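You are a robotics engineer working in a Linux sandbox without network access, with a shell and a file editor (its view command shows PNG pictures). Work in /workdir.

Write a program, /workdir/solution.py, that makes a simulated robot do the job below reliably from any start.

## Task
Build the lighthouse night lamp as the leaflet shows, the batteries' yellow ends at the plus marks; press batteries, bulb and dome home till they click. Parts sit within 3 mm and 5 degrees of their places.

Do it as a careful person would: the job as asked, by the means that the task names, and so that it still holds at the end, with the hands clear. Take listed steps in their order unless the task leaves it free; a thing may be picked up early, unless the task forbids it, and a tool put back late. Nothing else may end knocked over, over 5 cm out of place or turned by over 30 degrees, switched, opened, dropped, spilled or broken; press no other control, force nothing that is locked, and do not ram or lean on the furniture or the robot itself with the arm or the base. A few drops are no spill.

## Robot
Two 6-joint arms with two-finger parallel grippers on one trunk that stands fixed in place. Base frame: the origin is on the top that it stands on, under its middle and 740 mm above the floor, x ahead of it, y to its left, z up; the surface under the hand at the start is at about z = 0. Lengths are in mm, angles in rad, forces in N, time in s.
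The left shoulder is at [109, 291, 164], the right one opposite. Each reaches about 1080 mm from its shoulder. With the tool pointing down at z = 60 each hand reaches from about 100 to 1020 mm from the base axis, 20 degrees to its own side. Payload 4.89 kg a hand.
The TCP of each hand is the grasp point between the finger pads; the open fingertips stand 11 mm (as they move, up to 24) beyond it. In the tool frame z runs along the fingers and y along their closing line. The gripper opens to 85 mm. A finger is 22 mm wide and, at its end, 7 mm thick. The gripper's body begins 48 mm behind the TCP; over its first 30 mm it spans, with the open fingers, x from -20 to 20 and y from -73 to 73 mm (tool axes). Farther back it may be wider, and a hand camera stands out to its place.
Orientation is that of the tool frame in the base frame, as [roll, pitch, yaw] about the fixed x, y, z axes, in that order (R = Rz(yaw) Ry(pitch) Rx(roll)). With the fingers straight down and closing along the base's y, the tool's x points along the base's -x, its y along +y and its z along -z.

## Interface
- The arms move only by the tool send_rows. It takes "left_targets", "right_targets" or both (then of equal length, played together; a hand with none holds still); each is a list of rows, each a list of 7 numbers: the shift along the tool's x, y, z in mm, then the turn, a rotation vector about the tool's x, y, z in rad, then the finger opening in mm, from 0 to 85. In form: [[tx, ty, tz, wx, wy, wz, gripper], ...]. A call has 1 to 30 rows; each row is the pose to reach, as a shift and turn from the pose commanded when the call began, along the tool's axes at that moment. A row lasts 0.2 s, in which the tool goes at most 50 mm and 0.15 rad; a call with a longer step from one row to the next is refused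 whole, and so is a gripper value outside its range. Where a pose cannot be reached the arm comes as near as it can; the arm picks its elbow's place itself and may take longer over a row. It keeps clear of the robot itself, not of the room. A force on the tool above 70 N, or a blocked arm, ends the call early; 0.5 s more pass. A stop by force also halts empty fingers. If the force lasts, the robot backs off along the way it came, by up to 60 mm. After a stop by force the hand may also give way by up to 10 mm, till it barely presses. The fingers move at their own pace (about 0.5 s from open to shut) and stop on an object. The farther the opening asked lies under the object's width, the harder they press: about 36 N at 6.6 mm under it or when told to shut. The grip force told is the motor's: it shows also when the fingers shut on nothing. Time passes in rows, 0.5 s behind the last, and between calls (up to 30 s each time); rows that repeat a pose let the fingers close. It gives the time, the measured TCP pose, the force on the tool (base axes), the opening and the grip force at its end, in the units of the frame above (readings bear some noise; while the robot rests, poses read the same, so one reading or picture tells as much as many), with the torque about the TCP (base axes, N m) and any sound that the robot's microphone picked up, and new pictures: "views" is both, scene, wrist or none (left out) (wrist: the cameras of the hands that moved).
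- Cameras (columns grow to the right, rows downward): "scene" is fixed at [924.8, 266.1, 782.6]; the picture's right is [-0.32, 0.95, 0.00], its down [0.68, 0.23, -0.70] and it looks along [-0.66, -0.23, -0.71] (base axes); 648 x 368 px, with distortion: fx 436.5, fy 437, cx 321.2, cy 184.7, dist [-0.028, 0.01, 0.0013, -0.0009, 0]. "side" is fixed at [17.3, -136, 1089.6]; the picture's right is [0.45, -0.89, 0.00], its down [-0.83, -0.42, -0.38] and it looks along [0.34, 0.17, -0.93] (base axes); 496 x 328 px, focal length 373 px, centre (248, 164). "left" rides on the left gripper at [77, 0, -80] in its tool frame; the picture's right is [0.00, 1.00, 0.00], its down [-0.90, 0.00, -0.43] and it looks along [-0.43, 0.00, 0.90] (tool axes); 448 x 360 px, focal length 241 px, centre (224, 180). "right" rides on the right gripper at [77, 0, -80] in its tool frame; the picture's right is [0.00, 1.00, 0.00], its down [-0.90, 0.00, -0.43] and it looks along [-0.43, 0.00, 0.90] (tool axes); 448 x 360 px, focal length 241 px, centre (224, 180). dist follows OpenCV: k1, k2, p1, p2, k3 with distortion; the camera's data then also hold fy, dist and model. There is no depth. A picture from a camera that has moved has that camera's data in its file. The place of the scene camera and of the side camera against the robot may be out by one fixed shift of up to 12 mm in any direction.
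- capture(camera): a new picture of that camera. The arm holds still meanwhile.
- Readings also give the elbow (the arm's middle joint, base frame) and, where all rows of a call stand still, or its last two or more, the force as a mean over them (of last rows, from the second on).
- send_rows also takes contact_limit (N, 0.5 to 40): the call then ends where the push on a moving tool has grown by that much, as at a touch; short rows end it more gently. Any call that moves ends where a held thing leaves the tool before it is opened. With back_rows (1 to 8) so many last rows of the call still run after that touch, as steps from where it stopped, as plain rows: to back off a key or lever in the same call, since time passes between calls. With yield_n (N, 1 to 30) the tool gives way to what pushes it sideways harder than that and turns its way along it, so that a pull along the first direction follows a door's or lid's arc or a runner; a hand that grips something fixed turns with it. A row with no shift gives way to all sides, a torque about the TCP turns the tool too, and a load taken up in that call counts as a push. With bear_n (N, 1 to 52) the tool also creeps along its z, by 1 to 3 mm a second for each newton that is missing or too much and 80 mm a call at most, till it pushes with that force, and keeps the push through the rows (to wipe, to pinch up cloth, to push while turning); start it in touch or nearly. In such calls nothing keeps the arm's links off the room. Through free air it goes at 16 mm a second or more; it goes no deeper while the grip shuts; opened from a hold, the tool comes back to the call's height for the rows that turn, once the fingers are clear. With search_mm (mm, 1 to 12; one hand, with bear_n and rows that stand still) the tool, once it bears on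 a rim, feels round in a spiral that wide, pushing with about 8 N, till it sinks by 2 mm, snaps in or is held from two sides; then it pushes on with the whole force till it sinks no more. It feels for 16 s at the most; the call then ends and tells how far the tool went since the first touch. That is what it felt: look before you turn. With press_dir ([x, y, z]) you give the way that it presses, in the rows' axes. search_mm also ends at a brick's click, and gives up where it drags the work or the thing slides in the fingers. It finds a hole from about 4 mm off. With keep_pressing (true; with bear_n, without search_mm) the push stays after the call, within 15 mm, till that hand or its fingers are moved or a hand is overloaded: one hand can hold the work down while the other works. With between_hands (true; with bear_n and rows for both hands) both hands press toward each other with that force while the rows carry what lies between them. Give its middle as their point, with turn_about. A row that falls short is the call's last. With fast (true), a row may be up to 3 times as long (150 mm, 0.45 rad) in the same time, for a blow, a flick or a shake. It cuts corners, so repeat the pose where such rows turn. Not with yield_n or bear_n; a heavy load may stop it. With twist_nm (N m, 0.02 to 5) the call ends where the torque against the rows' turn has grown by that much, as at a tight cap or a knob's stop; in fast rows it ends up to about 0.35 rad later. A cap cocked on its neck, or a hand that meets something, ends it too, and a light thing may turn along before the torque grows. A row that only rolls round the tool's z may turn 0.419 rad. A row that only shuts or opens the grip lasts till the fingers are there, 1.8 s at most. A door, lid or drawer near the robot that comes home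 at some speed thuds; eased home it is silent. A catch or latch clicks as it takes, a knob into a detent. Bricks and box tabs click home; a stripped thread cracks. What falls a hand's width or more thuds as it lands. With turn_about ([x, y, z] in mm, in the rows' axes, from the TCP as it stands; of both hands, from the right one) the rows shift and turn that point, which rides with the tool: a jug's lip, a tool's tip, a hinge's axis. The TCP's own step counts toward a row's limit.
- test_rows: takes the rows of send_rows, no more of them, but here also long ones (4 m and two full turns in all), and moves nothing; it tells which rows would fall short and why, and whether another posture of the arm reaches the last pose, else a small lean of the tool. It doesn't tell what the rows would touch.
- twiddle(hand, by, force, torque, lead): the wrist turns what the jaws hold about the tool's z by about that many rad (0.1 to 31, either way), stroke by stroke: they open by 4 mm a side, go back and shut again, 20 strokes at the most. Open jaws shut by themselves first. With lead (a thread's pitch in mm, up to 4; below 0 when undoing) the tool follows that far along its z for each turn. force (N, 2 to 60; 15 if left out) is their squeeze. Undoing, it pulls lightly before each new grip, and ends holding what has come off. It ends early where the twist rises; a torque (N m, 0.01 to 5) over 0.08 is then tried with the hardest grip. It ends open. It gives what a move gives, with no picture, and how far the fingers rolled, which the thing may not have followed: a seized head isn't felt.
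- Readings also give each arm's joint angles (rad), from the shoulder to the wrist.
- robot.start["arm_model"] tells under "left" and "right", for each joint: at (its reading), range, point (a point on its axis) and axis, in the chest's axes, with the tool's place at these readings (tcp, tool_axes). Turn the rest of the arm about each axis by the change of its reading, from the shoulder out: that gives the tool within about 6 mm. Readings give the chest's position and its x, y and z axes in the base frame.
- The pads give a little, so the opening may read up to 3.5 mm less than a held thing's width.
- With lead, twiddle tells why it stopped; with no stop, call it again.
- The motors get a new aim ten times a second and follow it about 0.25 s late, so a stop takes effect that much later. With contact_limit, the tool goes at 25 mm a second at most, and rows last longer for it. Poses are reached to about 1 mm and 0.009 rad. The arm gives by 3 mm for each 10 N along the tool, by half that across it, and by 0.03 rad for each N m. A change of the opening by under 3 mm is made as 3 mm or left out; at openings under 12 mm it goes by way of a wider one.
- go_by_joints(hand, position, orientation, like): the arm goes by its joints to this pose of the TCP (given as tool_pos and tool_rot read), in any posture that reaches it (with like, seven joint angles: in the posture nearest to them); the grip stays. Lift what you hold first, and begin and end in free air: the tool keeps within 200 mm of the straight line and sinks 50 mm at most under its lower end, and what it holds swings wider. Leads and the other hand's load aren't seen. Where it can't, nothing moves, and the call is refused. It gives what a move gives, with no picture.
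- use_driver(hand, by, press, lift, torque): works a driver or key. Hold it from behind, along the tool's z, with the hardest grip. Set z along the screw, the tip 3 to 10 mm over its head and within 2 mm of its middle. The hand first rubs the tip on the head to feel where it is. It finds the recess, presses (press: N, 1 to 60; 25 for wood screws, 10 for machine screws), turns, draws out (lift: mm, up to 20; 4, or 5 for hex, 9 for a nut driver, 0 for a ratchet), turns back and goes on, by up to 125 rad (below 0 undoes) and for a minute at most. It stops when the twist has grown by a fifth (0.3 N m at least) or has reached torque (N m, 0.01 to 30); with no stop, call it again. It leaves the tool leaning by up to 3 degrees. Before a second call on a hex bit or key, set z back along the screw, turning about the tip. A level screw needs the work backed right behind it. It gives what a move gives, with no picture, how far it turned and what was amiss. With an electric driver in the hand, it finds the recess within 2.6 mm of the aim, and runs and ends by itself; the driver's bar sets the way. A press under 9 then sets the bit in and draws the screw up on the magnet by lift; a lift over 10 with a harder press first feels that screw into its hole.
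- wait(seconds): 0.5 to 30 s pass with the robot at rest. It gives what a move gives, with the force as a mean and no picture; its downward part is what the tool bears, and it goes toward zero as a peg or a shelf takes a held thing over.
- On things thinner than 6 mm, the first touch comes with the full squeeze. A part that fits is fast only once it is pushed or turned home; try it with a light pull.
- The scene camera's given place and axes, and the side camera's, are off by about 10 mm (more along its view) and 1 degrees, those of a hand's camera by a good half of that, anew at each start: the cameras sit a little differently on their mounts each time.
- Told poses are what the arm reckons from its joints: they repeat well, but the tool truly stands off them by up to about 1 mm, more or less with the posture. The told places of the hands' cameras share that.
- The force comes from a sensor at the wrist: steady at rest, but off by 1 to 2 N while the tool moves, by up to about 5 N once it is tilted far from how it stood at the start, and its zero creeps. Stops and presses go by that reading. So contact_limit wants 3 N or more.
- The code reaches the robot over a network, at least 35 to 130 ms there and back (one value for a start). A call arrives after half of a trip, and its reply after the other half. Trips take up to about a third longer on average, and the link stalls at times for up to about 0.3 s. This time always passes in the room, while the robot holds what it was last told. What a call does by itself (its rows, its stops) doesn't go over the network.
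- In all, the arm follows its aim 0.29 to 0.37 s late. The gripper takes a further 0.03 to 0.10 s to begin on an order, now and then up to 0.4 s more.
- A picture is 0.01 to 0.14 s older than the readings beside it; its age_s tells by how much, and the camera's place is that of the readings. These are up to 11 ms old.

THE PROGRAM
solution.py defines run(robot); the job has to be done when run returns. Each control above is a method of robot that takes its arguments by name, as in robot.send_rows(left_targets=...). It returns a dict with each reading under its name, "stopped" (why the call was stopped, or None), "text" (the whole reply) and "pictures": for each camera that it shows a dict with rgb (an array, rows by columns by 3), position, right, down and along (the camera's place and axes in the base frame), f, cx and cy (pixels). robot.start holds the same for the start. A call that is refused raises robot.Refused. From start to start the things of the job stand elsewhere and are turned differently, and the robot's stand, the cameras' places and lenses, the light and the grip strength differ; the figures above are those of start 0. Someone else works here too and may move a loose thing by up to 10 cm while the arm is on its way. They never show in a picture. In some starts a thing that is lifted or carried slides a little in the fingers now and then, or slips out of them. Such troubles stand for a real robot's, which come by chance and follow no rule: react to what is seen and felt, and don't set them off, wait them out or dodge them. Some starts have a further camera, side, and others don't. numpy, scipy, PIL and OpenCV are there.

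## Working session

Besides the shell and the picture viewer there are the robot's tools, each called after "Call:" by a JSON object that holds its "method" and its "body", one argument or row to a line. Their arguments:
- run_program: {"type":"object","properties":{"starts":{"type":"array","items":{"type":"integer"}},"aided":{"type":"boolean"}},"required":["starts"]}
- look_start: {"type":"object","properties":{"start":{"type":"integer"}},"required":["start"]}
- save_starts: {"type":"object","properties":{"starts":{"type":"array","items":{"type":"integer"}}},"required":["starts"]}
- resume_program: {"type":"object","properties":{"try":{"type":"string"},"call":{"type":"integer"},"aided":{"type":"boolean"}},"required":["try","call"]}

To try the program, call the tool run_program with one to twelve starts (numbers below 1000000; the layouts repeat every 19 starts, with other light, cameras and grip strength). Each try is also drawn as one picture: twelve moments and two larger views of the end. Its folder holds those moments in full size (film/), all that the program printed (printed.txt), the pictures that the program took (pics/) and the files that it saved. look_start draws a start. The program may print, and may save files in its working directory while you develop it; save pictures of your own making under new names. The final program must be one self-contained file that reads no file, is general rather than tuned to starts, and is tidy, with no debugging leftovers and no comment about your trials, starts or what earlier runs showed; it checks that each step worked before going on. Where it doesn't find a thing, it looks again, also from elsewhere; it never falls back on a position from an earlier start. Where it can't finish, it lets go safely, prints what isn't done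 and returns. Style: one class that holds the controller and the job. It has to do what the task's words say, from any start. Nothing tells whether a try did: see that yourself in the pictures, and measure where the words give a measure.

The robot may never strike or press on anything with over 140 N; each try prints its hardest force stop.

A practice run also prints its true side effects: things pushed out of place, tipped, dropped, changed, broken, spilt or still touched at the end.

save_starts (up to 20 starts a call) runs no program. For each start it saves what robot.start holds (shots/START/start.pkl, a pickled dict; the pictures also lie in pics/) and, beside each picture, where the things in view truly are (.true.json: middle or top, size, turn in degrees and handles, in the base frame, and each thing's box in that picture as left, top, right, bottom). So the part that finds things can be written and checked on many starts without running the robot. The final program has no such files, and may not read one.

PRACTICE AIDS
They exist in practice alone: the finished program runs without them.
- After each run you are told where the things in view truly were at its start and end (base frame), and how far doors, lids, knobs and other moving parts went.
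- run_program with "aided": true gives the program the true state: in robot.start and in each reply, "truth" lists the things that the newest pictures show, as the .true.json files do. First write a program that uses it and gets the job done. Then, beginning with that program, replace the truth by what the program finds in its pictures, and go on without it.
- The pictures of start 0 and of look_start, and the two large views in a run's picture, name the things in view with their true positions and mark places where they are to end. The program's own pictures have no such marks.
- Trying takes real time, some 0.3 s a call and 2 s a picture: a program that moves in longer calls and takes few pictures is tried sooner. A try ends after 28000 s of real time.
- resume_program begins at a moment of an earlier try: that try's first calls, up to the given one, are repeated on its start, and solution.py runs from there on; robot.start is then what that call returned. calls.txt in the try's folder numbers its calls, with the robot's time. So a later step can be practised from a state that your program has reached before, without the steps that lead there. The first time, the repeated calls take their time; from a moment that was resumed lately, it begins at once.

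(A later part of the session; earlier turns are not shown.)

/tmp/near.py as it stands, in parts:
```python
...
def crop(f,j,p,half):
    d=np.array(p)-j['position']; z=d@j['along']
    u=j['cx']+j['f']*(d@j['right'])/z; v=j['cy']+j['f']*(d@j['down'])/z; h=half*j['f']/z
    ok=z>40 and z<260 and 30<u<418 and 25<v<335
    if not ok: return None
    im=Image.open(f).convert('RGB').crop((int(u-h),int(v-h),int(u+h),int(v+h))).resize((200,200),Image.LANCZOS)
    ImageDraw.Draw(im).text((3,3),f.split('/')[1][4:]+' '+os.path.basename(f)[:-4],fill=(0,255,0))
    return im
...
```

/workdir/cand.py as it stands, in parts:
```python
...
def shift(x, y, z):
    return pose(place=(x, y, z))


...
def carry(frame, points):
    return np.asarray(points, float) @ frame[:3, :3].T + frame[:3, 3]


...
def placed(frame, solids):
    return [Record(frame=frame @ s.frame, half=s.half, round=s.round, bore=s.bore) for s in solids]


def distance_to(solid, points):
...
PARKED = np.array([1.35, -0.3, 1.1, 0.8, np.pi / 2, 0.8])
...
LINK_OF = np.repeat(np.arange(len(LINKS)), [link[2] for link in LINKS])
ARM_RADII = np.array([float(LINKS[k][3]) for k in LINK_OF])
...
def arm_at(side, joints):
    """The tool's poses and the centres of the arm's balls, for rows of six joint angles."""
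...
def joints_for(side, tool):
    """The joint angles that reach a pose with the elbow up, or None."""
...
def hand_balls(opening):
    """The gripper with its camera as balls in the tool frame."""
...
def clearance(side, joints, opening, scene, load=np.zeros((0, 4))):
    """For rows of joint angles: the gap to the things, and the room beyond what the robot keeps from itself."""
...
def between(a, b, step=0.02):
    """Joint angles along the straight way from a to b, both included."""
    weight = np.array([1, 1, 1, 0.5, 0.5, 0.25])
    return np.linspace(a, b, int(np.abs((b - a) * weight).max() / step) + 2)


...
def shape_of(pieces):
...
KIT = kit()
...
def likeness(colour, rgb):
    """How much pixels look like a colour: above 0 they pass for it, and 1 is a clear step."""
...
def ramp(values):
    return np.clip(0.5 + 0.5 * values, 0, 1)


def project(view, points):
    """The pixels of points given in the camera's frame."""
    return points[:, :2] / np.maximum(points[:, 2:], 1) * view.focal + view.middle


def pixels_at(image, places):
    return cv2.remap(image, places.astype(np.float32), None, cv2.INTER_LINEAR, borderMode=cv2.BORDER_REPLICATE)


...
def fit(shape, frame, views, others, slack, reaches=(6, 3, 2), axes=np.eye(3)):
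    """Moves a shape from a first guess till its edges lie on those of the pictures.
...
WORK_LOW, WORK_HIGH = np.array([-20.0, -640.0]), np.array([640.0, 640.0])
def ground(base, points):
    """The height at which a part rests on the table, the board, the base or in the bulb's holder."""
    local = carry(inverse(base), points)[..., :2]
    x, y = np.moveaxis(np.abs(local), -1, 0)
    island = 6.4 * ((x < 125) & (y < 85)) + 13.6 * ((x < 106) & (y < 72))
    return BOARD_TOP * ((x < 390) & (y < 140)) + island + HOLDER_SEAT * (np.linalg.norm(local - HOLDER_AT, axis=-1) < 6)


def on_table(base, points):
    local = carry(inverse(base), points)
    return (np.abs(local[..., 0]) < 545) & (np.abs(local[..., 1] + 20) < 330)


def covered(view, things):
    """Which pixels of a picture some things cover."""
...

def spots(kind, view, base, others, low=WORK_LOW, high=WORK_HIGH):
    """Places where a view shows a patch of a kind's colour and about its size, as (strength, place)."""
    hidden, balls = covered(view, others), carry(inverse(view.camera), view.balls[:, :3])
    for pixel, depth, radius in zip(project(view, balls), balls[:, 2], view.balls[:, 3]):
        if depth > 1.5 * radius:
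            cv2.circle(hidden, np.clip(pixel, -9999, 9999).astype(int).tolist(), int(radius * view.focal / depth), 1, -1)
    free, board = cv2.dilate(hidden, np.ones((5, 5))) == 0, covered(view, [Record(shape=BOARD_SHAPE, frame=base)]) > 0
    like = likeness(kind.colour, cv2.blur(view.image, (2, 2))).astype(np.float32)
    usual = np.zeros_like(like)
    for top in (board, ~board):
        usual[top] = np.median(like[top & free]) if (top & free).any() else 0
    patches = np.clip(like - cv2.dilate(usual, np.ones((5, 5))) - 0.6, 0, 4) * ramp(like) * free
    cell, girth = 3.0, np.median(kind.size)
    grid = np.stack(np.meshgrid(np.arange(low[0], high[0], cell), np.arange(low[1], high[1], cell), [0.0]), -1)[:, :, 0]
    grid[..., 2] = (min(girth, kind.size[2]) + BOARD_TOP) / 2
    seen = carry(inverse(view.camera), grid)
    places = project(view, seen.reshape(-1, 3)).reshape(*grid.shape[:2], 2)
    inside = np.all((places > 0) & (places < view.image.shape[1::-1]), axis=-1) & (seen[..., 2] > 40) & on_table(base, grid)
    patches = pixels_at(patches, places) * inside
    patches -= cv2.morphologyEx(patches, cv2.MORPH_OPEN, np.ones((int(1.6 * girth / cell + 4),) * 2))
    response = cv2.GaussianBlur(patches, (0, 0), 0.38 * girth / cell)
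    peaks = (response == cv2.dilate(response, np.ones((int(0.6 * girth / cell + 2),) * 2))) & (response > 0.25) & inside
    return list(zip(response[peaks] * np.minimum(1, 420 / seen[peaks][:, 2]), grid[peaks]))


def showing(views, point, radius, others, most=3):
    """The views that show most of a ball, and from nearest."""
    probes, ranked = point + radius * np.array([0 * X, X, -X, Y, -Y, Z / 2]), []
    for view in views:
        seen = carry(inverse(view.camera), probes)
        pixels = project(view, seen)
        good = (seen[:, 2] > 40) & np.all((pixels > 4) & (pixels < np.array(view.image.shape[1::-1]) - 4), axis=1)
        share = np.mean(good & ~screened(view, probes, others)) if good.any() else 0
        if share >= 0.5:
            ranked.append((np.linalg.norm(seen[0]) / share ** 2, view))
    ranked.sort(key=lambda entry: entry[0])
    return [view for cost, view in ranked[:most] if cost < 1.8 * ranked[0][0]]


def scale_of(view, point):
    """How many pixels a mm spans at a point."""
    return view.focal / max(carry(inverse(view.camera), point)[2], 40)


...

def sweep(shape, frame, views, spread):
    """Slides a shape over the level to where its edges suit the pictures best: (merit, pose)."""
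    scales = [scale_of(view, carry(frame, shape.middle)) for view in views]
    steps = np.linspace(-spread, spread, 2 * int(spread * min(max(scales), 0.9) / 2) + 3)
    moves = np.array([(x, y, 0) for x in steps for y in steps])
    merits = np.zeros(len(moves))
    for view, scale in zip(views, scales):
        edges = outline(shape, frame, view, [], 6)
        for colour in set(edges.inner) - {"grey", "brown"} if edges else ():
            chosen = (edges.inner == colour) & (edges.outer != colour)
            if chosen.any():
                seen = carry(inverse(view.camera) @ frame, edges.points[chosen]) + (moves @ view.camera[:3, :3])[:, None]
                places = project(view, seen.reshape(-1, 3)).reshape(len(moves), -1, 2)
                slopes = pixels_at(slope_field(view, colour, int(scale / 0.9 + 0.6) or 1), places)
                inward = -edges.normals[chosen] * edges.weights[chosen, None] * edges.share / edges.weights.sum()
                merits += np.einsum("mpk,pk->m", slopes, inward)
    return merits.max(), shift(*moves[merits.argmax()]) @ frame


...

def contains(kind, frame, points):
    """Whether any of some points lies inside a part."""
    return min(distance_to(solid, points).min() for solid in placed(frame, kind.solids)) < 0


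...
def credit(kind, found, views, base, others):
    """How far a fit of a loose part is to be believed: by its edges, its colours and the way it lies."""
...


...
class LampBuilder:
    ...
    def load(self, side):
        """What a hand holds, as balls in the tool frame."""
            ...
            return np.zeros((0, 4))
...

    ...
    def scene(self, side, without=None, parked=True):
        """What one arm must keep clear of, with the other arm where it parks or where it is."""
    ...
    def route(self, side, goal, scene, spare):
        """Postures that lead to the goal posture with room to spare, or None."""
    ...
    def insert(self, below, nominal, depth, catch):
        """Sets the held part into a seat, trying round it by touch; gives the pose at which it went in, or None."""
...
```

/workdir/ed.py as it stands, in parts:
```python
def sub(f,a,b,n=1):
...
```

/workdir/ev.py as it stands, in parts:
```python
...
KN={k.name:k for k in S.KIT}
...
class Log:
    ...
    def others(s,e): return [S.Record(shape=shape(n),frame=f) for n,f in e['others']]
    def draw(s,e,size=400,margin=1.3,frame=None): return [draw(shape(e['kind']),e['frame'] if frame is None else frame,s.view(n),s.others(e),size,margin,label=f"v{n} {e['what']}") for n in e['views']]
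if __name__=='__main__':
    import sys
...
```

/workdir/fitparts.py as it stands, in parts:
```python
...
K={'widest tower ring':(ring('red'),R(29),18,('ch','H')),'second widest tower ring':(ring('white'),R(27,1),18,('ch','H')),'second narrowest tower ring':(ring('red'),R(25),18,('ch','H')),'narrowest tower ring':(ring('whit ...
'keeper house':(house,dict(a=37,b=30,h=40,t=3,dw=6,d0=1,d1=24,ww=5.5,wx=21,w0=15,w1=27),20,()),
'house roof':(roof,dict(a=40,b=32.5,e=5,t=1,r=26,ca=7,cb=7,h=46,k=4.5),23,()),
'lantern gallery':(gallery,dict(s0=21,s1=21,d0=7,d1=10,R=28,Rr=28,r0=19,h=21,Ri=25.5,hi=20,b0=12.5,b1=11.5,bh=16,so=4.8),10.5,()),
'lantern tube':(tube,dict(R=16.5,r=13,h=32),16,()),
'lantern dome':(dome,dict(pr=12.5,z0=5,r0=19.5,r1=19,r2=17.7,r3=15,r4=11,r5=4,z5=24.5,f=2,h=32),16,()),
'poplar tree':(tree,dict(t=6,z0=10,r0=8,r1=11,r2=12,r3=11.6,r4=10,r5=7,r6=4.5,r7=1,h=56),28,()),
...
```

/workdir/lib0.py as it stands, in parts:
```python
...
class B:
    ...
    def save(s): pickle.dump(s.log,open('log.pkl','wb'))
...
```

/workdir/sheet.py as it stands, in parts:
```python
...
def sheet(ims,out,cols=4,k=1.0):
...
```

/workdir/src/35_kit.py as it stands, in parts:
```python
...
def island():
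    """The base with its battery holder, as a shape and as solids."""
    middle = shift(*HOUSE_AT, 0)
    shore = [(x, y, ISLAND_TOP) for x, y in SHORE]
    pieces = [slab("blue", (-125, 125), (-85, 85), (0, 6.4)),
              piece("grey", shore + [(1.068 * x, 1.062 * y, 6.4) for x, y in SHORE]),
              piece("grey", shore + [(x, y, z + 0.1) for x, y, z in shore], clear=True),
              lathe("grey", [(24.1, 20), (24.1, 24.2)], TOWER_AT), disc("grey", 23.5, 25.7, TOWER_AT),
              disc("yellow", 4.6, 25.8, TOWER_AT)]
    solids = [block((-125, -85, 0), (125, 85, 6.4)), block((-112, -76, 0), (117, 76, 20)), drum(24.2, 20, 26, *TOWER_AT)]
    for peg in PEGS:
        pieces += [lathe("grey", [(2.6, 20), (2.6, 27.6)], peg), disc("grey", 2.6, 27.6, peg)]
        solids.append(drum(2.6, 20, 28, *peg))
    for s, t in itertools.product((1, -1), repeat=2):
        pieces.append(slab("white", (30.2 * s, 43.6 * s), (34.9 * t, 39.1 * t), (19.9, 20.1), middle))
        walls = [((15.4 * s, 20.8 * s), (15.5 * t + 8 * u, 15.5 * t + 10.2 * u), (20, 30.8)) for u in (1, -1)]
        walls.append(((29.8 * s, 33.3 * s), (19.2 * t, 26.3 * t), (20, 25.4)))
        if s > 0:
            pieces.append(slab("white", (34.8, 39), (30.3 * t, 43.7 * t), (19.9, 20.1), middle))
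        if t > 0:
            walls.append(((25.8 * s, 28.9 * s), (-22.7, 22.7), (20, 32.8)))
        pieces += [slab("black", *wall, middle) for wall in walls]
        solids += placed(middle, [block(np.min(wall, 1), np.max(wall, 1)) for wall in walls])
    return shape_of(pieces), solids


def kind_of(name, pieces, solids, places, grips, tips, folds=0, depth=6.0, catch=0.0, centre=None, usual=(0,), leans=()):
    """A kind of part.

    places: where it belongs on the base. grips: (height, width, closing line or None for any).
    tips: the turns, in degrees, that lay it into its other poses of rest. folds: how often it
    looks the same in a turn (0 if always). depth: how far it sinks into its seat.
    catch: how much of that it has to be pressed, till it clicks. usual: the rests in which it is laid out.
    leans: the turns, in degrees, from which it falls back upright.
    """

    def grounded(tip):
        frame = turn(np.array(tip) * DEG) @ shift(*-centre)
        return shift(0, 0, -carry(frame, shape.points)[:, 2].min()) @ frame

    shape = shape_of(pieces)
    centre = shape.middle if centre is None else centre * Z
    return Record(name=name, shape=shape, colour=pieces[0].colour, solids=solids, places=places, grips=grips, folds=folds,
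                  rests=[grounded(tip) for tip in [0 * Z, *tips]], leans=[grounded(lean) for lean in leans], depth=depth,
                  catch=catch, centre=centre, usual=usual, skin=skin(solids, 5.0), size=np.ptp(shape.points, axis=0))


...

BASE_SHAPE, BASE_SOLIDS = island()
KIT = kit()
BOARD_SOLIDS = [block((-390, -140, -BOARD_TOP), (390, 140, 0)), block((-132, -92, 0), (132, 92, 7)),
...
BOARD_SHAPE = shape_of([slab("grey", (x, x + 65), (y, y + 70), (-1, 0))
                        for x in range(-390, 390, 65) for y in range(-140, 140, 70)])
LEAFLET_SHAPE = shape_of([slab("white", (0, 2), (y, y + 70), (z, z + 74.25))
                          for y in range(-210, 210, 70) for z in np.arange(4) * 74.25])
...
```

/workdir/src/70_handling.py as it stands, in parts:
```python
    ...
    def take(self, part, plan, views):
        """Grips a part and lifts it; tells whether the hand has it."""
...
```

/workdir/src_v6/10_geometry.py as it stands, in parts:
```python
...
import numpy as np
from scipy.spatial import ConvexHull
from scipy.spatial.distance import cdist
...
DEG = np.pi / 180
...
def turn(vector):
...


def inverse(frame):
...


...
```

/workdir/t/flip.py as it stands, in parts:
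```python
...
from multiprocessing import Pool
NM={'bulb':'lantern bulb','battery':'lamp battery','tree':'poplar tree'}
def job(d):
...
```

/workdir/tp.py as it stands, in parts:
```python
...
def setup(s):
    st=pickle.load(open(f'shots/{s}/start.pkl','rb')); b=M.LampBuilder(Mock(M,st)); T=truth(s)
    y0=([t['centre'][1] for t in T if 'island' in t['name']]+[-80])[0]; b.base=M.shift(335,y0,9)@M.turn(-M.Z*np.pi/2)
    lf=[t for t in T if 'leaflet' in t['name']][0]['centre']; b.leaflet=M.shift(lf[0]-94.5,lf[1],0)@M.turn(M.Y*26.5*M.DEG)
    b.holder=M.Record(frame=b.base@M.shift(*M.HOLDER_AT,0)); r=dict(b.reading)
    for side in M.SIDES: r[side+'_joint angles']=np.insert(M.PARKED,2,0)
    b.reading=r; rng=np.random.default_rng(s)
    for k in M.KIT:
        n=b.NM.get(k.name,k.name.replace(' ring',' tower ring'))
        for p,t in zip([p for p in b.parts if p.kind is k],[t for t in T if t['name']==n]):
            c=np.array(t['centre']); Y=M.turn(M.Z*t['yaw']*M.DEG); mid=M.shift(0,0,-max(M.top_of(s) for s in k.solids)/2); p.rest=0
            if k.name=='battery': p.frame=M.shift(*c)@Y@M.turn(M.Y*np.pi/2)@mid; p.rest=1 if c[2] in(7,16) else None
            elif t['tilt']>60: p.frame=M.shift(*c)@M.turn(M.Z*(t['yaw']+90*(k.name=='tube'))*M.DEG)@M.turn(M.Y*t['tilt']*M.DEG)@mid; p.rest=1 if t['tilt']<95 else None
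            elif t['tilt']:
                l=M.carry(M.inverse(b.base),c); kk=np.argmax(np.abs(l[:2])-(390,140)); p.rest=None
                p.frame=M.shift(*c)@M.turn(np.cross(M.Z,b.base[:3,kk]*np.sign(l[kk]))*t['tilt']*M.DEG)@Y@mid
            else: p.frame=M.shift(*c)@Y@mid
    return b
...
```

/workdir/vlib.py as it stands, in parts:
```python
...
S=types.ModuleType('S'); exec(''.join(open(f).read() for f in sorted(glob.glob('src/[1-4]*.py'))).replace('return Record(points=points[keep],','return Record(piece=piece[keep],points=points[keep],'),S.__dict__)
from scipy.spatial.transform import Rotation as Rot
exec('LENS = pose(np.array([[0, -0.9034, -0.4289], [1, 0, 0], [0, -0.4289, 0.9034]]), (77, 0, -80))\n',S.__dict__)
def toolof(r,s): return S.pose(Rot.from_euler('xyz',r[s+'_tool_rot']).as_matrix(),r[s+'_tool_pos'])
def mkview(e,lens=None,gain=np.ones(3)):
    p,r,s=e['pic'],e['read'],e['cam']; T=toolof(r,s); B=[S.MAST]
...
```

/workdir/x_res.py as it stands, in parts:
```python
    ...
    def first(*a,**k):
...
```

View /workdir/v/a.png

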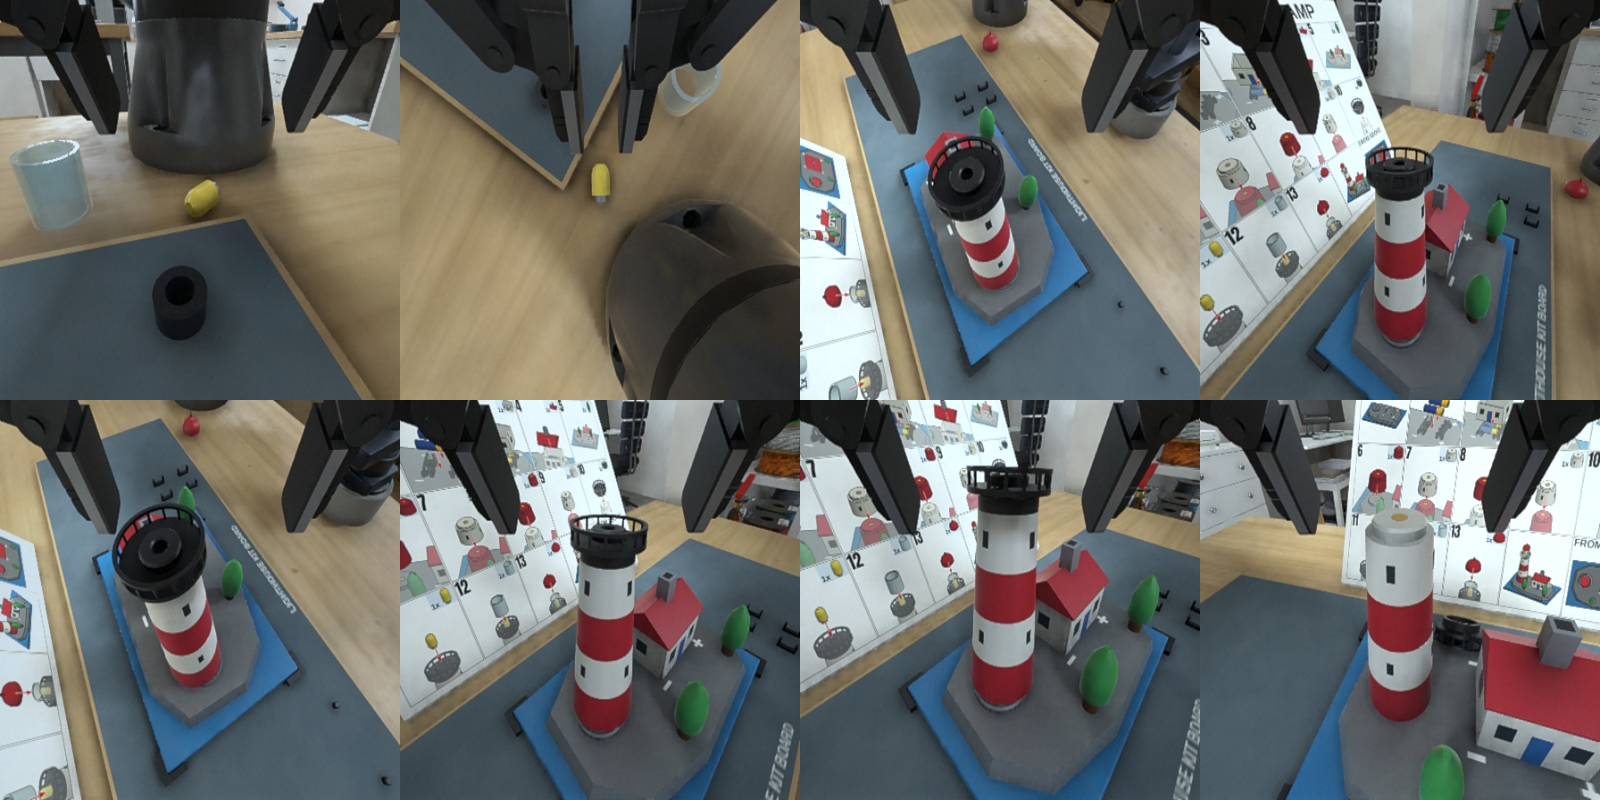

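```bash
cd /workdir; cat > /tmp/c602.py <<'E'
import sys; sys.path.insert(0,'/workdir')
import pickle, numpy as np
np.set_printoptions(suppress=True,linewidth=200)
import cand as S
from cand import *
L=pickle.load(open('runs/033_start602/log.pkl','rb'))
class B(LampBuilder):
    def __init__(self):
        self.base,self.leaflet=L['base'],L['leaflet']; self.held=None; self.shunned=[]
        self.parts=[Record(kind=kind,shape=kind.shape,frame=self.base@p,place=p) for kind in KIT for p in kind.places]
        k=self.parts
        k[11].frame=shift(173.7,389.2,0)@KIT[9].rests[1]; k[12].frame=shift(152,306,0); k[13].frame=shift(153,-302,0)
        self.q={'left':PARKED,'right':PARKED}; self.w={'left':85,'right':19}
    def joints(self,s): return self.q[s]
    def width(self,s): return self.w[s]
b=B()
tower=[s for p in b.parts[6:11] for s in placed(p.frame,p.kind.solids)]
def gap(q,w):
    tools,arm=arm_at('right',q); hb=hand_balls(w); out=[]
    for t,a in zip(tools,arm):
        d=np.min([distance_to(s,a) for s in tower],0)-ARM_RADII; h=np.min([distance_to(s,carry(t,hb[:,:3])) for s in tower],0)-hb[:,3]
        out.append((d.min(),LINK_OF[d.argmin()],h.min()))
    return np.array(out)
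Q={n:joints_for('right',L['views'][n]['tool']) for n in range(147,164) if L['views'][n]['side']=='right'}
for n,q in Q.items(): print(n,q.round(2),gap(q,19).round(1),clearance('right',q,19,b.scene('right'))[0].round(1))
for a,c,w in ((156,157,19),(157,158,85)):
    b.q['right']=Q[a]; b.w['right']=w
    p=b.route('right',Q[c],b.scene('right',parked=False),4); print(a,c,np.round(p,2))
    for u,v in zip(p,p[1:]):
        g=gap(between(u,v),w); print('  ',g[g[:,0].argmin()].round(1),g[:,2].min().round(1))
E
python3 /tmp/c602.py; grep -n "SHORT\|STOP" runs/033_start602/dev.txt | cut -c1-220; grep -n "def beads" -A8 src/*.py | head -12
```

```text
149 [ 1.12  0.92  1.02  1.83  1.09 -1.8 ] [[100.1   3.  229.6]] [19.8 11.2]
150 [ 1.08  0.72  1.54  2.6   1.07 -0.94] [[ 24.2   3.  150.2]] [24.2 29.3]
151 [ 1.18  0.77  1.25  2.16  1.35 -0.96] [[105.8   4.  185.1]] [27.4 12.8]
152 [ 0.8   0.23  1.61  1.78  1.52 -2.35] [[155.5   6.   36.6]] [ 36.6 123.7]
153 [ 0.55  0.11  1.86  1.98  1.06 -1.55] [[143.8   6.   28.6]] [ 28.6 133.9]
154 [ 1.14  0.91  1.03  1.87  1.13 -1.77] [[105.    3.  232.1]] [20.7  6.9]
155 [ 1.18  0.65  1.4   2.27  1.39 -0.65] [[117.9   4.  159.9]] [45.5 35.9]
156 [ 1.09  0.93  1.03  1.81  0.98 -1.85] [[ 87.5   3.  222.7]] [19.2 15.4]
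157 [1.1  0.72 1.47 2.48 1.13 2.16] [[ 43.3   3.  181.3]] [40.6 26.6]
158 [0.83 0.24 1.57 1.74 1.59 2.91] [[155.7   6.   37. ]] [ 37.  100.6]
159 [1.04 0.42 1.38 1.53 2.01 2.14] [[144.7   6.   29.8]] [29.8 56.7]
160 [0.82 0.25 1.65 1.82 1.59 2.9 ] [[126.7   6.    7.5]] [  7.5 100.5]
161 [1.05 0.36 1.57 1.79 2.07 1.86] [[117.2   6.    3.8]] [ 3.8 53.4]
162 [1.05 0.39 1.61 1.85 2.06 1.87] [[92.7  6.  -7.6]] [-7.6 53.4]
163 [0.98 0.17 2.07 2.64 1.89 0.63] [[92.9  6.  -7.7]] [-7.7 90.3]
156 157 [[ 1.09  0.93  1.03  1.81  0.98 -1.85]
 [ 1.1   0.72  1.47  2.48  1.13  2.16]]
   [ 43.3   3.  181.3] 181.3
157 158 [[1.1  0.72 1.47 2.48 1.13 2.16]
 [0.83 0.24 1.57 1.74 1.59 2.91]]
   [ 43.3   3.  181.3] 22.1
51:329s v40   STOP/SOUND left {'bear_n': 12, 'press_dir': [0.008999878500492074, 0.0015925884144790993, 0.9999582320522786]}  ['heard: snap']
65:391s v47   STOP/SOUND right {'bear_n': 12, 'press_dir': [0.004999979166692707, -0.0035926009533262756, 0.9999810465337442]}  ['heard: snap']
193:993s v121   STOP/SOUND right {}  ['heard: thud']
233:1228s v151 SHORT right 0 [[1.201, 0.854, 1.243, 2.249, 1.357, -0.943], array([ 1.7, -3.8])] [ 1.34 -0.3   1.1   0.8   1.57  0.8 ] (row 1: the arm would meet the robot's body; short by 21.0 mm and 0.0 rad; another pos
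234:1228s v151 SHORT right 0 [[1.201, 0.854, 1.243, 2.249, 1.357, -0.943], array([ 1.7, -3.8])] [ 1.34 -0.3   1.1   0.8   1.57  0.8 ] (row 1: the arm would meet the robot's body; short by 21.0 mm and 0.0 rad; another pos
src/10_geometry.py:118:def beads(a, b, count, radius):
src/10_geometry.py-119-    """A string of balls (x, y, z, radius) from a to b."""
src/10_geometry.py-120-    return np.column_stack([np.linspace(a, b, count), np.full(count, float(radius))])
src/10_geometry.py-121-
src/10_geometry.py-122-
src/10_geometry.py-123-def skin(solids, spacing=7.0):
src/10_geometry.py-124-    """Points spread over the solids' surfaces, as balls without a radius."""
src/10_geometry.py-125-    found = []
src/10_geometry.py-126-    for solid in solids:
```

View /workdir/runs/033_start602/film.png

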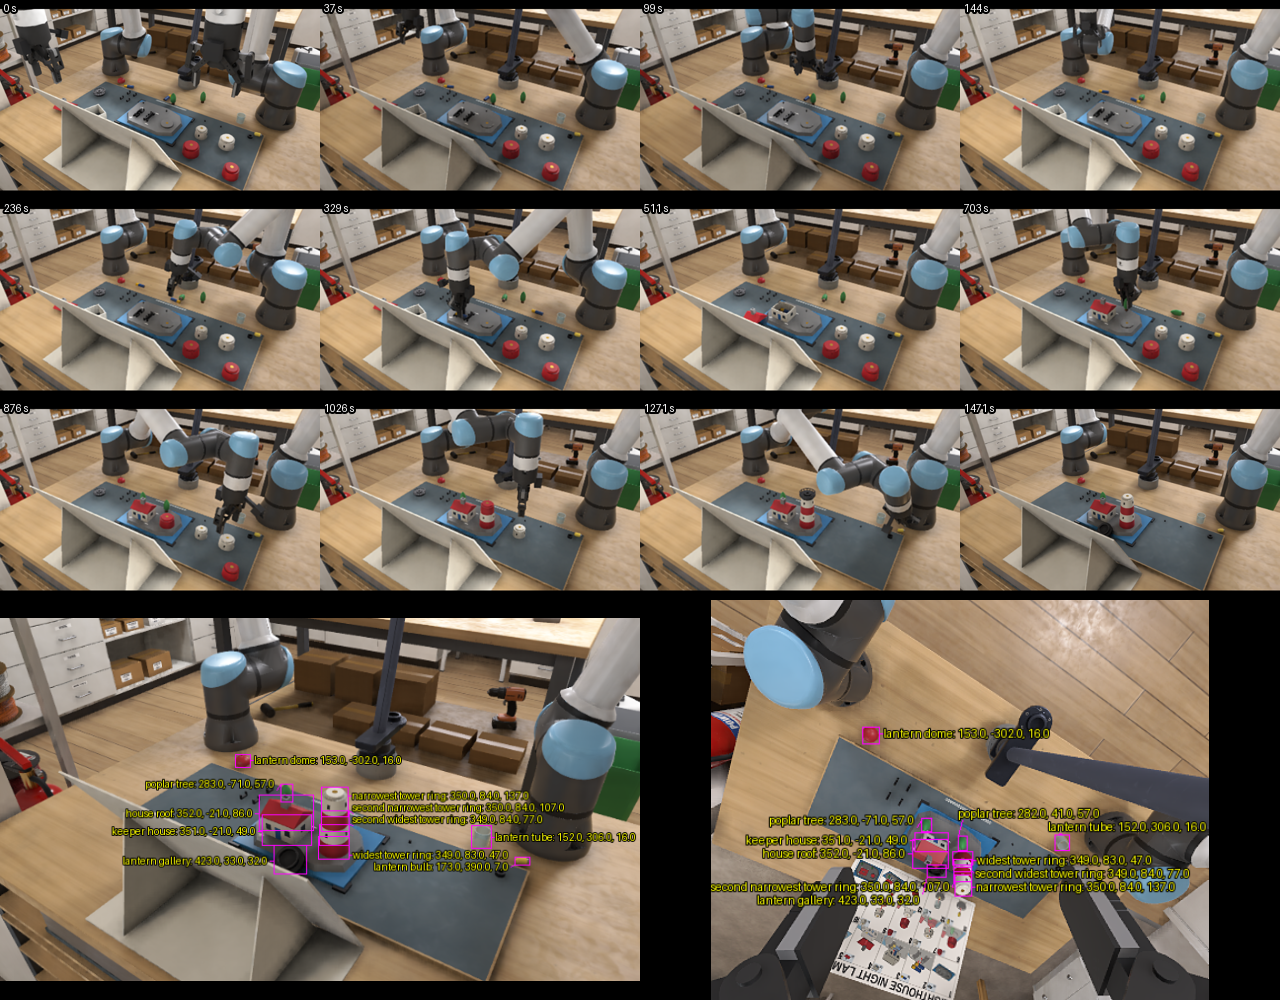

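```bash
cd /workdir; cat >> /tmp/c602.py <<'E'
print('--- approach')
for d in (0,20,40,55):
    t=L['views'][157]['tool']@shift(0,0,d); q=joints_for('right',t); print(d,gap(q,19).round(1),clearance('right',q,19,b.scene('right'))[0].round(1))
a=arm_at('right',q)[1][0]; d=np.min([distance_to(s,a) for s in tower],0)-ARM_RADII
for k in np.argsort(d)[:6]: print(k,LINK_OF[k],a[k].round(),d[k].round(1))
E
python3 /tmp/c602.py | sed -n '/--- approach/,$p'; ls runs/033_start602/film; python3 - <<'E'
from PIL import Image
import glob
f=sorted(glob.glob('runs/033_start602/film/*'))
im=Image.open([x for x in f if '1271' in x or x==f[10]][0]); print(im.size)
im.crop((250,60,620,330)).resize((1110,810),Image.LANCZOS).save('v/a.png')
E
```

```text
--- approach
0 [[ 43.3   3.  181.3]] [40.6 26.6]
20 [[ 26.1   4.  189.9]] [21.7 18.1]
40 [[ 11.1   4.  199.7]] [2.4 9.7]
55 [[  2.7   4.  207.5]] [-2.8  3.7]
35 4 [331. 135. 207.] 2.7
34 3 [315. 142. 207.] 10.4
36 4 [304. 147. 207.] 19.0
33 3 [304. 119. 228.] 20.7
32 3 [294.  96. 248.] 39.4
37 4 [278. 160. 207.] 41.2
00_0s.png
01_37s.png
02_99s.png
03_144s.png
04_236s.png
05_329s.png
06_511s.png
07_703s.png
08_876s.png
09_1026s.png
10_1271s.png
11_1471s.png
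(640, 400)
```

View /workdir/v/a.png

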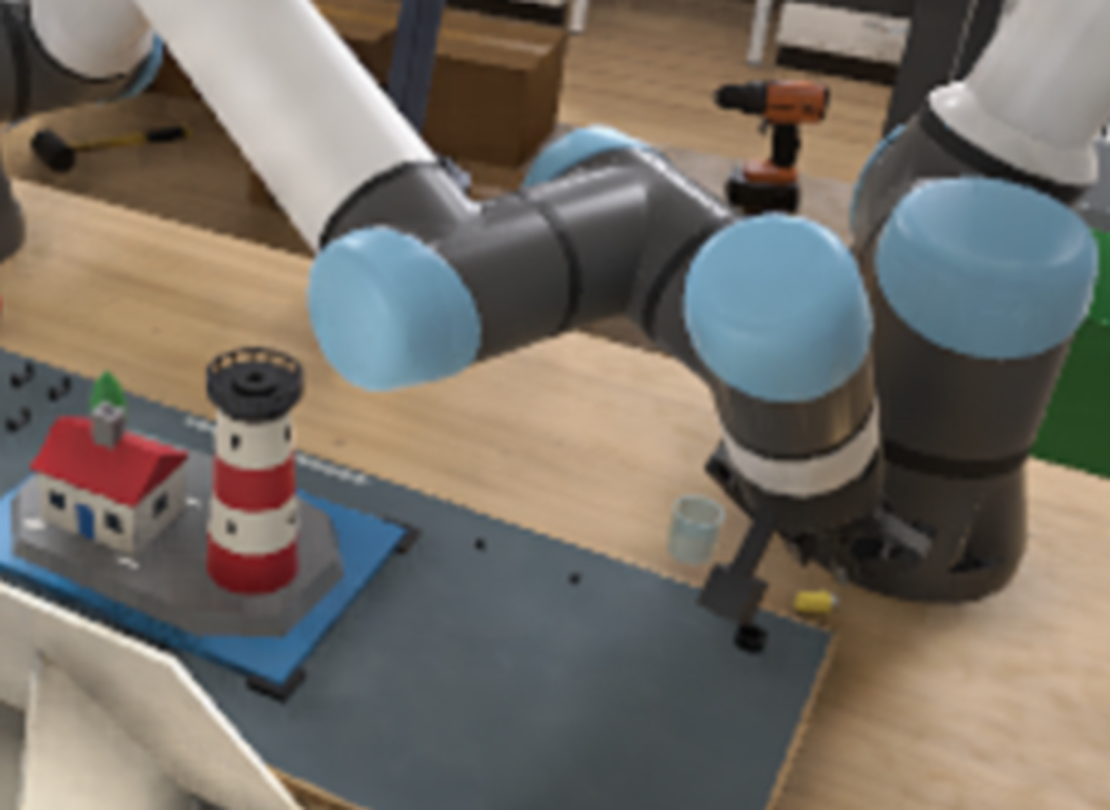

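```bash
cd /workdir; cat src/30_shapes.py | head -90; sed -n 1,117p src/10_geometry.py | grep -n "^def \|^class \|^[A-Z]" 
```

```text
# ---------------------------------------------------------------------------- what things look like


def piece(colour, points, clear=False, hollow=False, faint=False):
    """A convex piece. A clear one hides nothing; a hollow one has its colour round it; a faint one counts less."""
    hull = ConvexHull(np.array(points, float))
    planes = hull.equations[np.unique(np.round(hull.equations, 3), axis=0, return_index=True)[1]]
    return Record(colour=colour, points=hull.points[hull.vertices], planes=planes, clear=clear, hollow=hollow, faint=faint)


def lathe(colour, profile, at=(0, 0), **traits):
    """A piece turned about z from a profile of (radius, height)."""
    count = 32 if max(r for r, _ in profile) > 10 else 16
    rim = np.array([heading(2 * np.pi * k / count) for k in range(count)]) * (1 + 3.3 / count ** 2)
    return piece(colour, np.vstack([rim * r + (*at, z) for r, z in profile]), **traits)


def disc(colour, radius, z, at=(0, 0), **traits):
    return lathe(colour, [(radius, z - 0.1), (radius, z + 0.1)], at, **traits)


def slab(colour, xs, ys, zs, frame=np.eye(4), **traits):
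    return piece(colour, carry(frame, list(itertools.product(xs, ys, zs))), **traits)


def shape_of(pieces):
    points, opaque = np.vstack([p.points for p in pieces]), [k for k, p in enumerate(pieces) if not p.clear]
    ends, middle = np.cumsum([len(p.points) for p in pieces]), (points.min(0) + points.max(0)) / 2
    return Record(points=points, spans=list(zip([0, *ends[:-1]], ends)), middle=middle,
                  radius=np.linalg.norm(points - middle, axis=1).max(), opaque=np.array(opaque, int),
                  planes=np.vstack([np.zeros((0, 4))] + [pieces[k].planes for k in opaque]).astype(np.float32),
                  firsts=np.cumsum([0] + [len(pieces[k].planes) for k in opaque[:-1]]),
                  colours=np.array([p.colour for p in pieces]), hollow=np.array([p.hollow for p in pieces]),
                  faint=np.array([p.faint for p in pieces]))
3:Lengths are in mm, angles in rad and forces in N. A pose is a 4 x 4 matrix.
18:X, Y, Z = np.eye(3)
19:DEG = np.pi / 180
22:def pose(rotation=np.eye(3), place=(0, 0, 0)):
28:def shift(x, y, z):
32:def turn(vector):
36:def inverse(frame):
40:def carry(frame, points):
44:def unit(vector):
48:def angle_between(a, b):
52:def turn_between(a, b):
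57:def swing(a, b):
65:def heading(angle):
69:def yaw_of(frame):
73:def wrap(angle, period=2 * np.pi):
77:def blend(a, b, share):
82:def glide(a, b, step=4.0):
91:def block(low, high):
96:def drum(radius, low, high, x=0.0, y=0.0, bore=-np.inf):
100:def placed(frame, solids):
104:def distance_to(solid, points):
114:def top_of(solid):
```

```bash
cd /workdir; sed -n 1,17p src/10_geometry.py; python3 - <<'E'
from ed import *
sub('K','''    """The base with its battery holder, as a shape and as solids."""''','''    """The base with its battery holder, as pieces, the plate and the rock first, and as solids."""''')
sub('K','    return shape_of(pieces), solids\n','    return pieces, solids\n')
sub('K','''BASE_SHAPE, BASE_SOLIDS = island()
''','''BASE_PIECES, BASE_SOLIDS = island()
BASE_SHAPE = shape_of(BASE_PIECES)
''')
sub('K','''LEAFLET_SHAPE = ''','''TOPS = [BOARD_SHAPE, shape_of(BASE_PIECES[:1]), shape_of(BASE_PIECES[1:2])]
LEAFLET_SHAPE = ''')
sub('K','''    return Record(name=name, shape=shape, colour=pieces[0].colour, solids''','''    marks = {p.colour: shape_of([p]).middle for p in pieces[1::-1] if p.colour not in ("grey", "brown")}
    return Record(name=name, shape=shape, colour=pieces[0].colour, marks=marks, solids''')
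sub('F','''def spots(kind, view, base, others, low=WORK_LOW, high=WORK_HIGH):
    """Places where a view shows a patch of a kind's colour and about its size, as (strength, place)."""
''','''def patches_of(colour, view, base, others):
    """How far each pixel has more of a colour than the top that it shows; the robot and other things count nothing."""
''')
sub('F','''    free, board = cv2.dilate(hidden, np.ones((5, 5))) == 0, covered(view, [Record(shape=BOARD_SHAPE, frame=base)]) > 0
    like = likeness(kind.colour, cv2.blur(view.image, (2, 2))).astype(np.float32)
    usual = np.zeros_like(like)
    for top in (board, ~board):
        usual[top] = np.median(like[top & free]) if (top & free).any() else 0
    patches = np.clip(like - cv2.dilate(usual, np.ones((5, 5))) - 0.6, 0, 4) * ramp(like) * free
''','''    free = cv2.dilate(hidden, np.ones((5, 5))) == 0
    tops = np.max([(k + 1) * covered(view, [Record(shape=top, frame=base)]) for k, top in enumerate(TOPS)], 0)
    like = likeness(colour, cv2.blur(view.image, (2, 2))).astype(np.float32)
    usual = np.zeros_like(like)
    for top in np.unique(tops[free]):
        usual[tops == top] = np.median(like[free & (tops == top)])
    return np.clip(like - cv2.dilate(usual, np.ones((5, 5))) - 0.6, 0, 4) * ramp(like) * free


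def spots(kind, view, base, others, low=WORK_LOW, high=WORK_HIGH):
    """Places where a view shows a patch of a kind's colour and about its size, as (strength, place)."""
''')
sub('F','''    patches = pixels_at(patches, places) * inside
''','''    patches = pixels_at(patches_of(kind.colour, view, base, others), places) * inside
''')
sub('F','''def sweep(shape, frame, views, spread):
    """Slides a shape over the level to where its edges suit the pictures best: (merit, pose)."""''','''def sweep(shape, frame, views, spread, lifts=(0,)):
    """Slides a shape over some levels to where its edges suit the pictures best: (merit, pose)."""''')
sub('F','''    moves = np.array([(x, y, 0) for x in steps for y in steps])''','''    moves = np.array(list(itertools.product(steps, steps, lifts)))''')
sub('F','''def contains(kind, frame, points):''','''def perches(kind, views, base, others, low, high):
    """Points at any height where several views show one of a kind's colours, the strongest first, with that colour."""
    girth, found = np.median(kind.size), []
    grid = np.stack(np.meshgrid(*[np.arange(a, b, 4.0) for a, b in zip((*low, 4), (*high, 120))]), -1)
    open_air = on_table(base, grid) & (grid[..., 2] > ground(base, grid) + 2)
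    loose = [other for other in others if other.shape is not BASE_SHAPE]
    for colour in kind.marks:
        votes = []
        for view in views:
            blur = 0.35 * girth * scale_of(view, grid.mean((0, 1, 2)))
            patches = cv2.GaussianBlur(patches_of(colour, view, base, loose), (0, 0), blur)
            places = project(view, carry(inverse(view.camera), grid.reshape(-1, 3)))
            votes.append(ndimage.map_coordinates(patches, places.T[::-1], order=1).reshape(open_air.shape))
        *lesser, second, first = np.sort(votes, 0)
        response = (np.sqrt(first * second) + sum(lesser)) * open_air
        peaks = (response == ndimage.maximum_filter(response, int(girth / 4 + 2))) & (response > 0.2)
        found += [(strength, point, colour) for strength, point in zip(response[peaks], grid[peaks])]
    return [entry[1:] for entry in sorted(found, key=lambda entry: -entry[0])]


def attitudes(kind, step=22 * DEG):
    """Turns of a part, spread evenly over all that it can take."""
    for tilt in np.linspace(0, np.pi, int(np.pi / step) + 1):
        for way in np.linspace(0, 2 * np.pi, int(2 * np.pi * np.sin(tilt) / step) + 1, endpoint=False):
            for spin in np.arange(0, np.pi - 0.1, step) if kind.folds == 2 else (0,):
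                yield turn(Z * way) @ turn(Y * tilt) @ turn(Z * spin)


def fallen(kind, views, base, others, **region):
    """Poses in which the views may show a part that has come to lie on or against something, the best first."""
    found = []
    for point, colour in perches(kind, views, base, others, **region)[:6]:
        chosen = showing(views, point, 0.4 * kind.size.max(), others, further=3.0)
        if len(chosen) > 1 and all(f.score < 0.62 for f in found):
            starts = [shift(*point) @ attitude @ shift(*-kind.marks[colour]) for attitude in attitudes(kind)]
            swept = sorted((sweep(kind.shape, start, chosen, 4 + 0.1 * kind.size.max(), (-6, 0, 6)) for start in starts),
                           key=lambda entry: -entry[0])
            wide = 6 * max(0.8, scale_of(chosen[0], point))
            found += [fit(kind.shape, frame, chosen, others, [4, 4, 4, 0.25, 0.25, 0.25], (wide, wide, 0.6 * wide, 3, 2, 2))
                      for _, frame in swept[:8]]
    return sorted((f for f in found if f.shown > 1), key=lambda f: -credit(kind, f, views, base, others))


def contains(kind, frame, points):''')
sub('F','''def showing(views, point, radius, others, most=3):''','''def showing(views, point, radius, others, most=3, further=1.8):''')
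sub('F','''if cost < 1.8 * ranked[0][0]]''','''if cost < further * ranked[0][0]]''')
sub('F','''    return sorted((f for f in found if f.shown > 1), key=lambda f: -credit(kind, f, views, base, others))''','''    return sorted((f for f in found if f.shown > 1), key=lambda f: -f.score)''')
sub('G','from scipy.spatial import','from scipy import ndimage\nfrom scipy.spatial import')
E
cat > /tmp/fall.py <<'E'
import sys,time; sys.path.insert(0,'/workdir')
from ev import *
np.set_printoptions(suppress=True,linewidth=200)
NM={'battery': 'lamp battery', 'house': 'keeper house', 'roof': 'house roof', 'tree': 'poplar tree', 'gallery': 'lantern gallery', 'bulb': 'lantern bulb', 'tube': 'lantern tube', 'dome': 'lantern dome'}
ims=[]
def test(run,name,ns,near):
    L=Log(run); k=KN[name]; V=[L.view(n) for n in ns]
    e=[e for e in L.events if e['kind']==name and e['what'] in('refit','last','found') and (not e['views'] or e['views'][0]<=ns[-1])][-1]
    e=[e for e in L.events if e['kind']==name and e['what'] in('refit','last') and e['views'][0]<=ns[-1]][-1]
    O=L.others(e); near=np.array(near,float); t=time.process_time()
    reg=dict(low=np.maximum(near-190,S.WORK_LOW),high=np.minimum(near+190,S.WORK_HIGH))
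    P=S.perches(k,V,L.base,O,**reg); F=S.fallen(k,V,L.base,O,**reg)
    T={tuple(t['centre']):t['tilt'] for v in V for t in v.truth if t['name']==NM.get(name,name.replace(' ring',' tower ring'))}
    print(run,name,ns,'perches',[(p.round().tolist(),c) for p,c in P[:3]],len(P),f'{time.process_time()-t:.1f}s\n    ',[(round(f.score,2),round(f.shown,1),S.carry(f.frame,k.centre).round().tolist(),round(np.degrees(np.arccos(f.frame[2,2])))) for f in F[:2]],'T',T)
    if F: ims.extend(draw(k.shape,F[0].frame,v,O,266) for v in V[:2])
if __name__=='__main__':
    test('033_start600','battery',[19,20],(367,4)); test('033_start600','battery',[19,20,21],(367,4))
    test('033_start603','battery',[19,20],(367,4)); test('033_start603','battery',[19,20,21],(367,4))
    test('033_start604','tree',[53,54],(282,42)); test('033_start604','tree',[53,54,55],(282,42))
    test('033_start605','battery',[33,34,35],(234,-150))
    test('033_start602','gallery',[166,167],(349,83));test('033_start602','gallery',[166,167,168],(349,83))
    sheet(ims,'v/a.png',6)
E
python3 /tmp/fall.py
```

```text
"""Builds the lighthouse night lamp with two arms and their hand cameras.

Lengths are in mm, angles in rad and forces in N. A pose is a 4 x 4 matrix.
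"""
import itertools
import re
from functools import lru_cache
from types import SimpleNamespace as Record

import cv2
import numpy as np
from scipy.spatial import ConvexHull
from scipy.spatial.distance import cdist
from scipy.spatial.transform import Rotation

# ---------------------------------------------------------------------------- poses

033_start600 battery [19, 20] perches [([297.0, -42.0, 40.0], 'blue'), ([277.0, -58.0, 40.0], 'yellow')] 2 1.1s
     [(np.float64(0.79), np.float64(2.0), [288.0, -49.0, 36.0], 89), (np.float64(0.77), np.float64(2.0), [288.0, -49.0, 36.0], 88)] T {(153.0, -202.0, 7.0): 0, (287.0, -48.0, 36.0): 19}
033_start600 battery [19, 20, 21] perches [([293.0, -42.0, 36.0], 'blue'), ([277.0, -58.0, 36.0], 'yellow')] 2 1.4s
     [(np.float64(0.77), np.float64(2.9), [288.0, -48.0, 36.0], 88), (np.float64(0.77), np.float64(2.9), [288.0, -48.0, 36.0], 89)] T {(153.0, -202.0, 7.0): 0, (287.0, -48.0, 36.0): 19}
033_start603 battery [19, 20] perches [([313.0, -22.0, 40.0], 'blue'), ([297.0, -38.0, 40.0], 'yellow')] 2 1.0s
     [(np.float64(0.82), np.float64(2.0), [307.0, -27.0, 36.0], 89), (np.float64(0.81), np.float64(2.0), [307.0, -27.0, 36.0], 88)] T {(306.0, -27.0, 36.0): 131, (149.0, 9.0, 7.0): 0}
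033_start603 battery [19, 20, 21] perches [([313.0, -22.0, 36.0], 'blue'), ([293.0, -38.0, 36.0], 'yellow'), ([369.0, -62.0, 96.0], 'blue')] 3 1.3s
     [(np.float64(0.81), np.float64(3.0), [307.0, -27.0, 36.0], 90), (np.float64(0.81), np.float64(3.0), [307.0, -27.0, 36.0], 90)] T {(306.0, -27.0, 36.0): 131, (149.0, 9.0, 7.0): 0}
033_start604 tree [53, 54] perches [([264.0, 24.0, 60.0], 'green')] 1 0.7s
     [(np.float64(0.83), np.float64(2.0), [264.0, 25.0, 57.0], 1), (np.float64(0.83), np.float64(2.0), [264.0, 25.0, 57.0], 1)] T {(156.0, 150.0, 28.0): 0, (264.0, 25.0, 57.0): 0}
033_start604 tree [53, 54, 55] perches [([264.0, 24.0, 60.0], 'green')] 1 0.9s
     [(np.float64(0.85), np.float64(3.0), [264.0, 24.0, 56.0], 0), (np.float64(0.85), np.float64(3.0), [264.0, 24.0, 56.0], 0)] T {(156.0, 150.0, 28.0): 0, (264.0, 25.0, 57.0): 0}
033_start605 battery [33, 34, 35] perches [([216.0, -160.0, 28.0], 'yellow'), ([244.0, -152.0, 28.0], 'blue'), ([284.0, -100.0, 20.0], 'blue')] 3 1.2s
     [(np.float64(0.85), np.float64(3.0), [233.0, -157.0, 28.0], 90), (np.float64(0.85), np.float64(3.0), [233.0, -157.0, 28.0], 90)] T {(367.0, -20.0, 40.0): 0, (233.0, -157.0, 28.0): 22}
033_start602 gallery [166, 167] perches [([419.0, 37.0, 24.0], 'black'), ([211.0, -35.0, 112.0], 'black'), ([447.0, 245.0, 116.0], 'black')] 6 2.0s
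     [(np.float64(0.61), np.float64(1.0), [421.0, 33.0, 26.0], 172), (np.float64(0.6), np.float64(1.2), [421.0, 33.0, 30.0], 162)] T {(423.0, 33.0, 32.0): 151}
033_start602 gallery [166, 167, 168] perches [([431.0, 41.0, 12.0], 'black'), ([211.0, -35.0, 112.0], 'black'), ([447.0, 245.0, 116.0], 'black')] 12 3.0s
     [(np.float64(0.45), np.float64(1.3), [419.0, 40.0, 25.0], 157), (np.float64(0.44), np.float64(1.3), [419.0, 38.0, 13.0], 163)] T {(423.0, 33.0, 32.0): 151}
```

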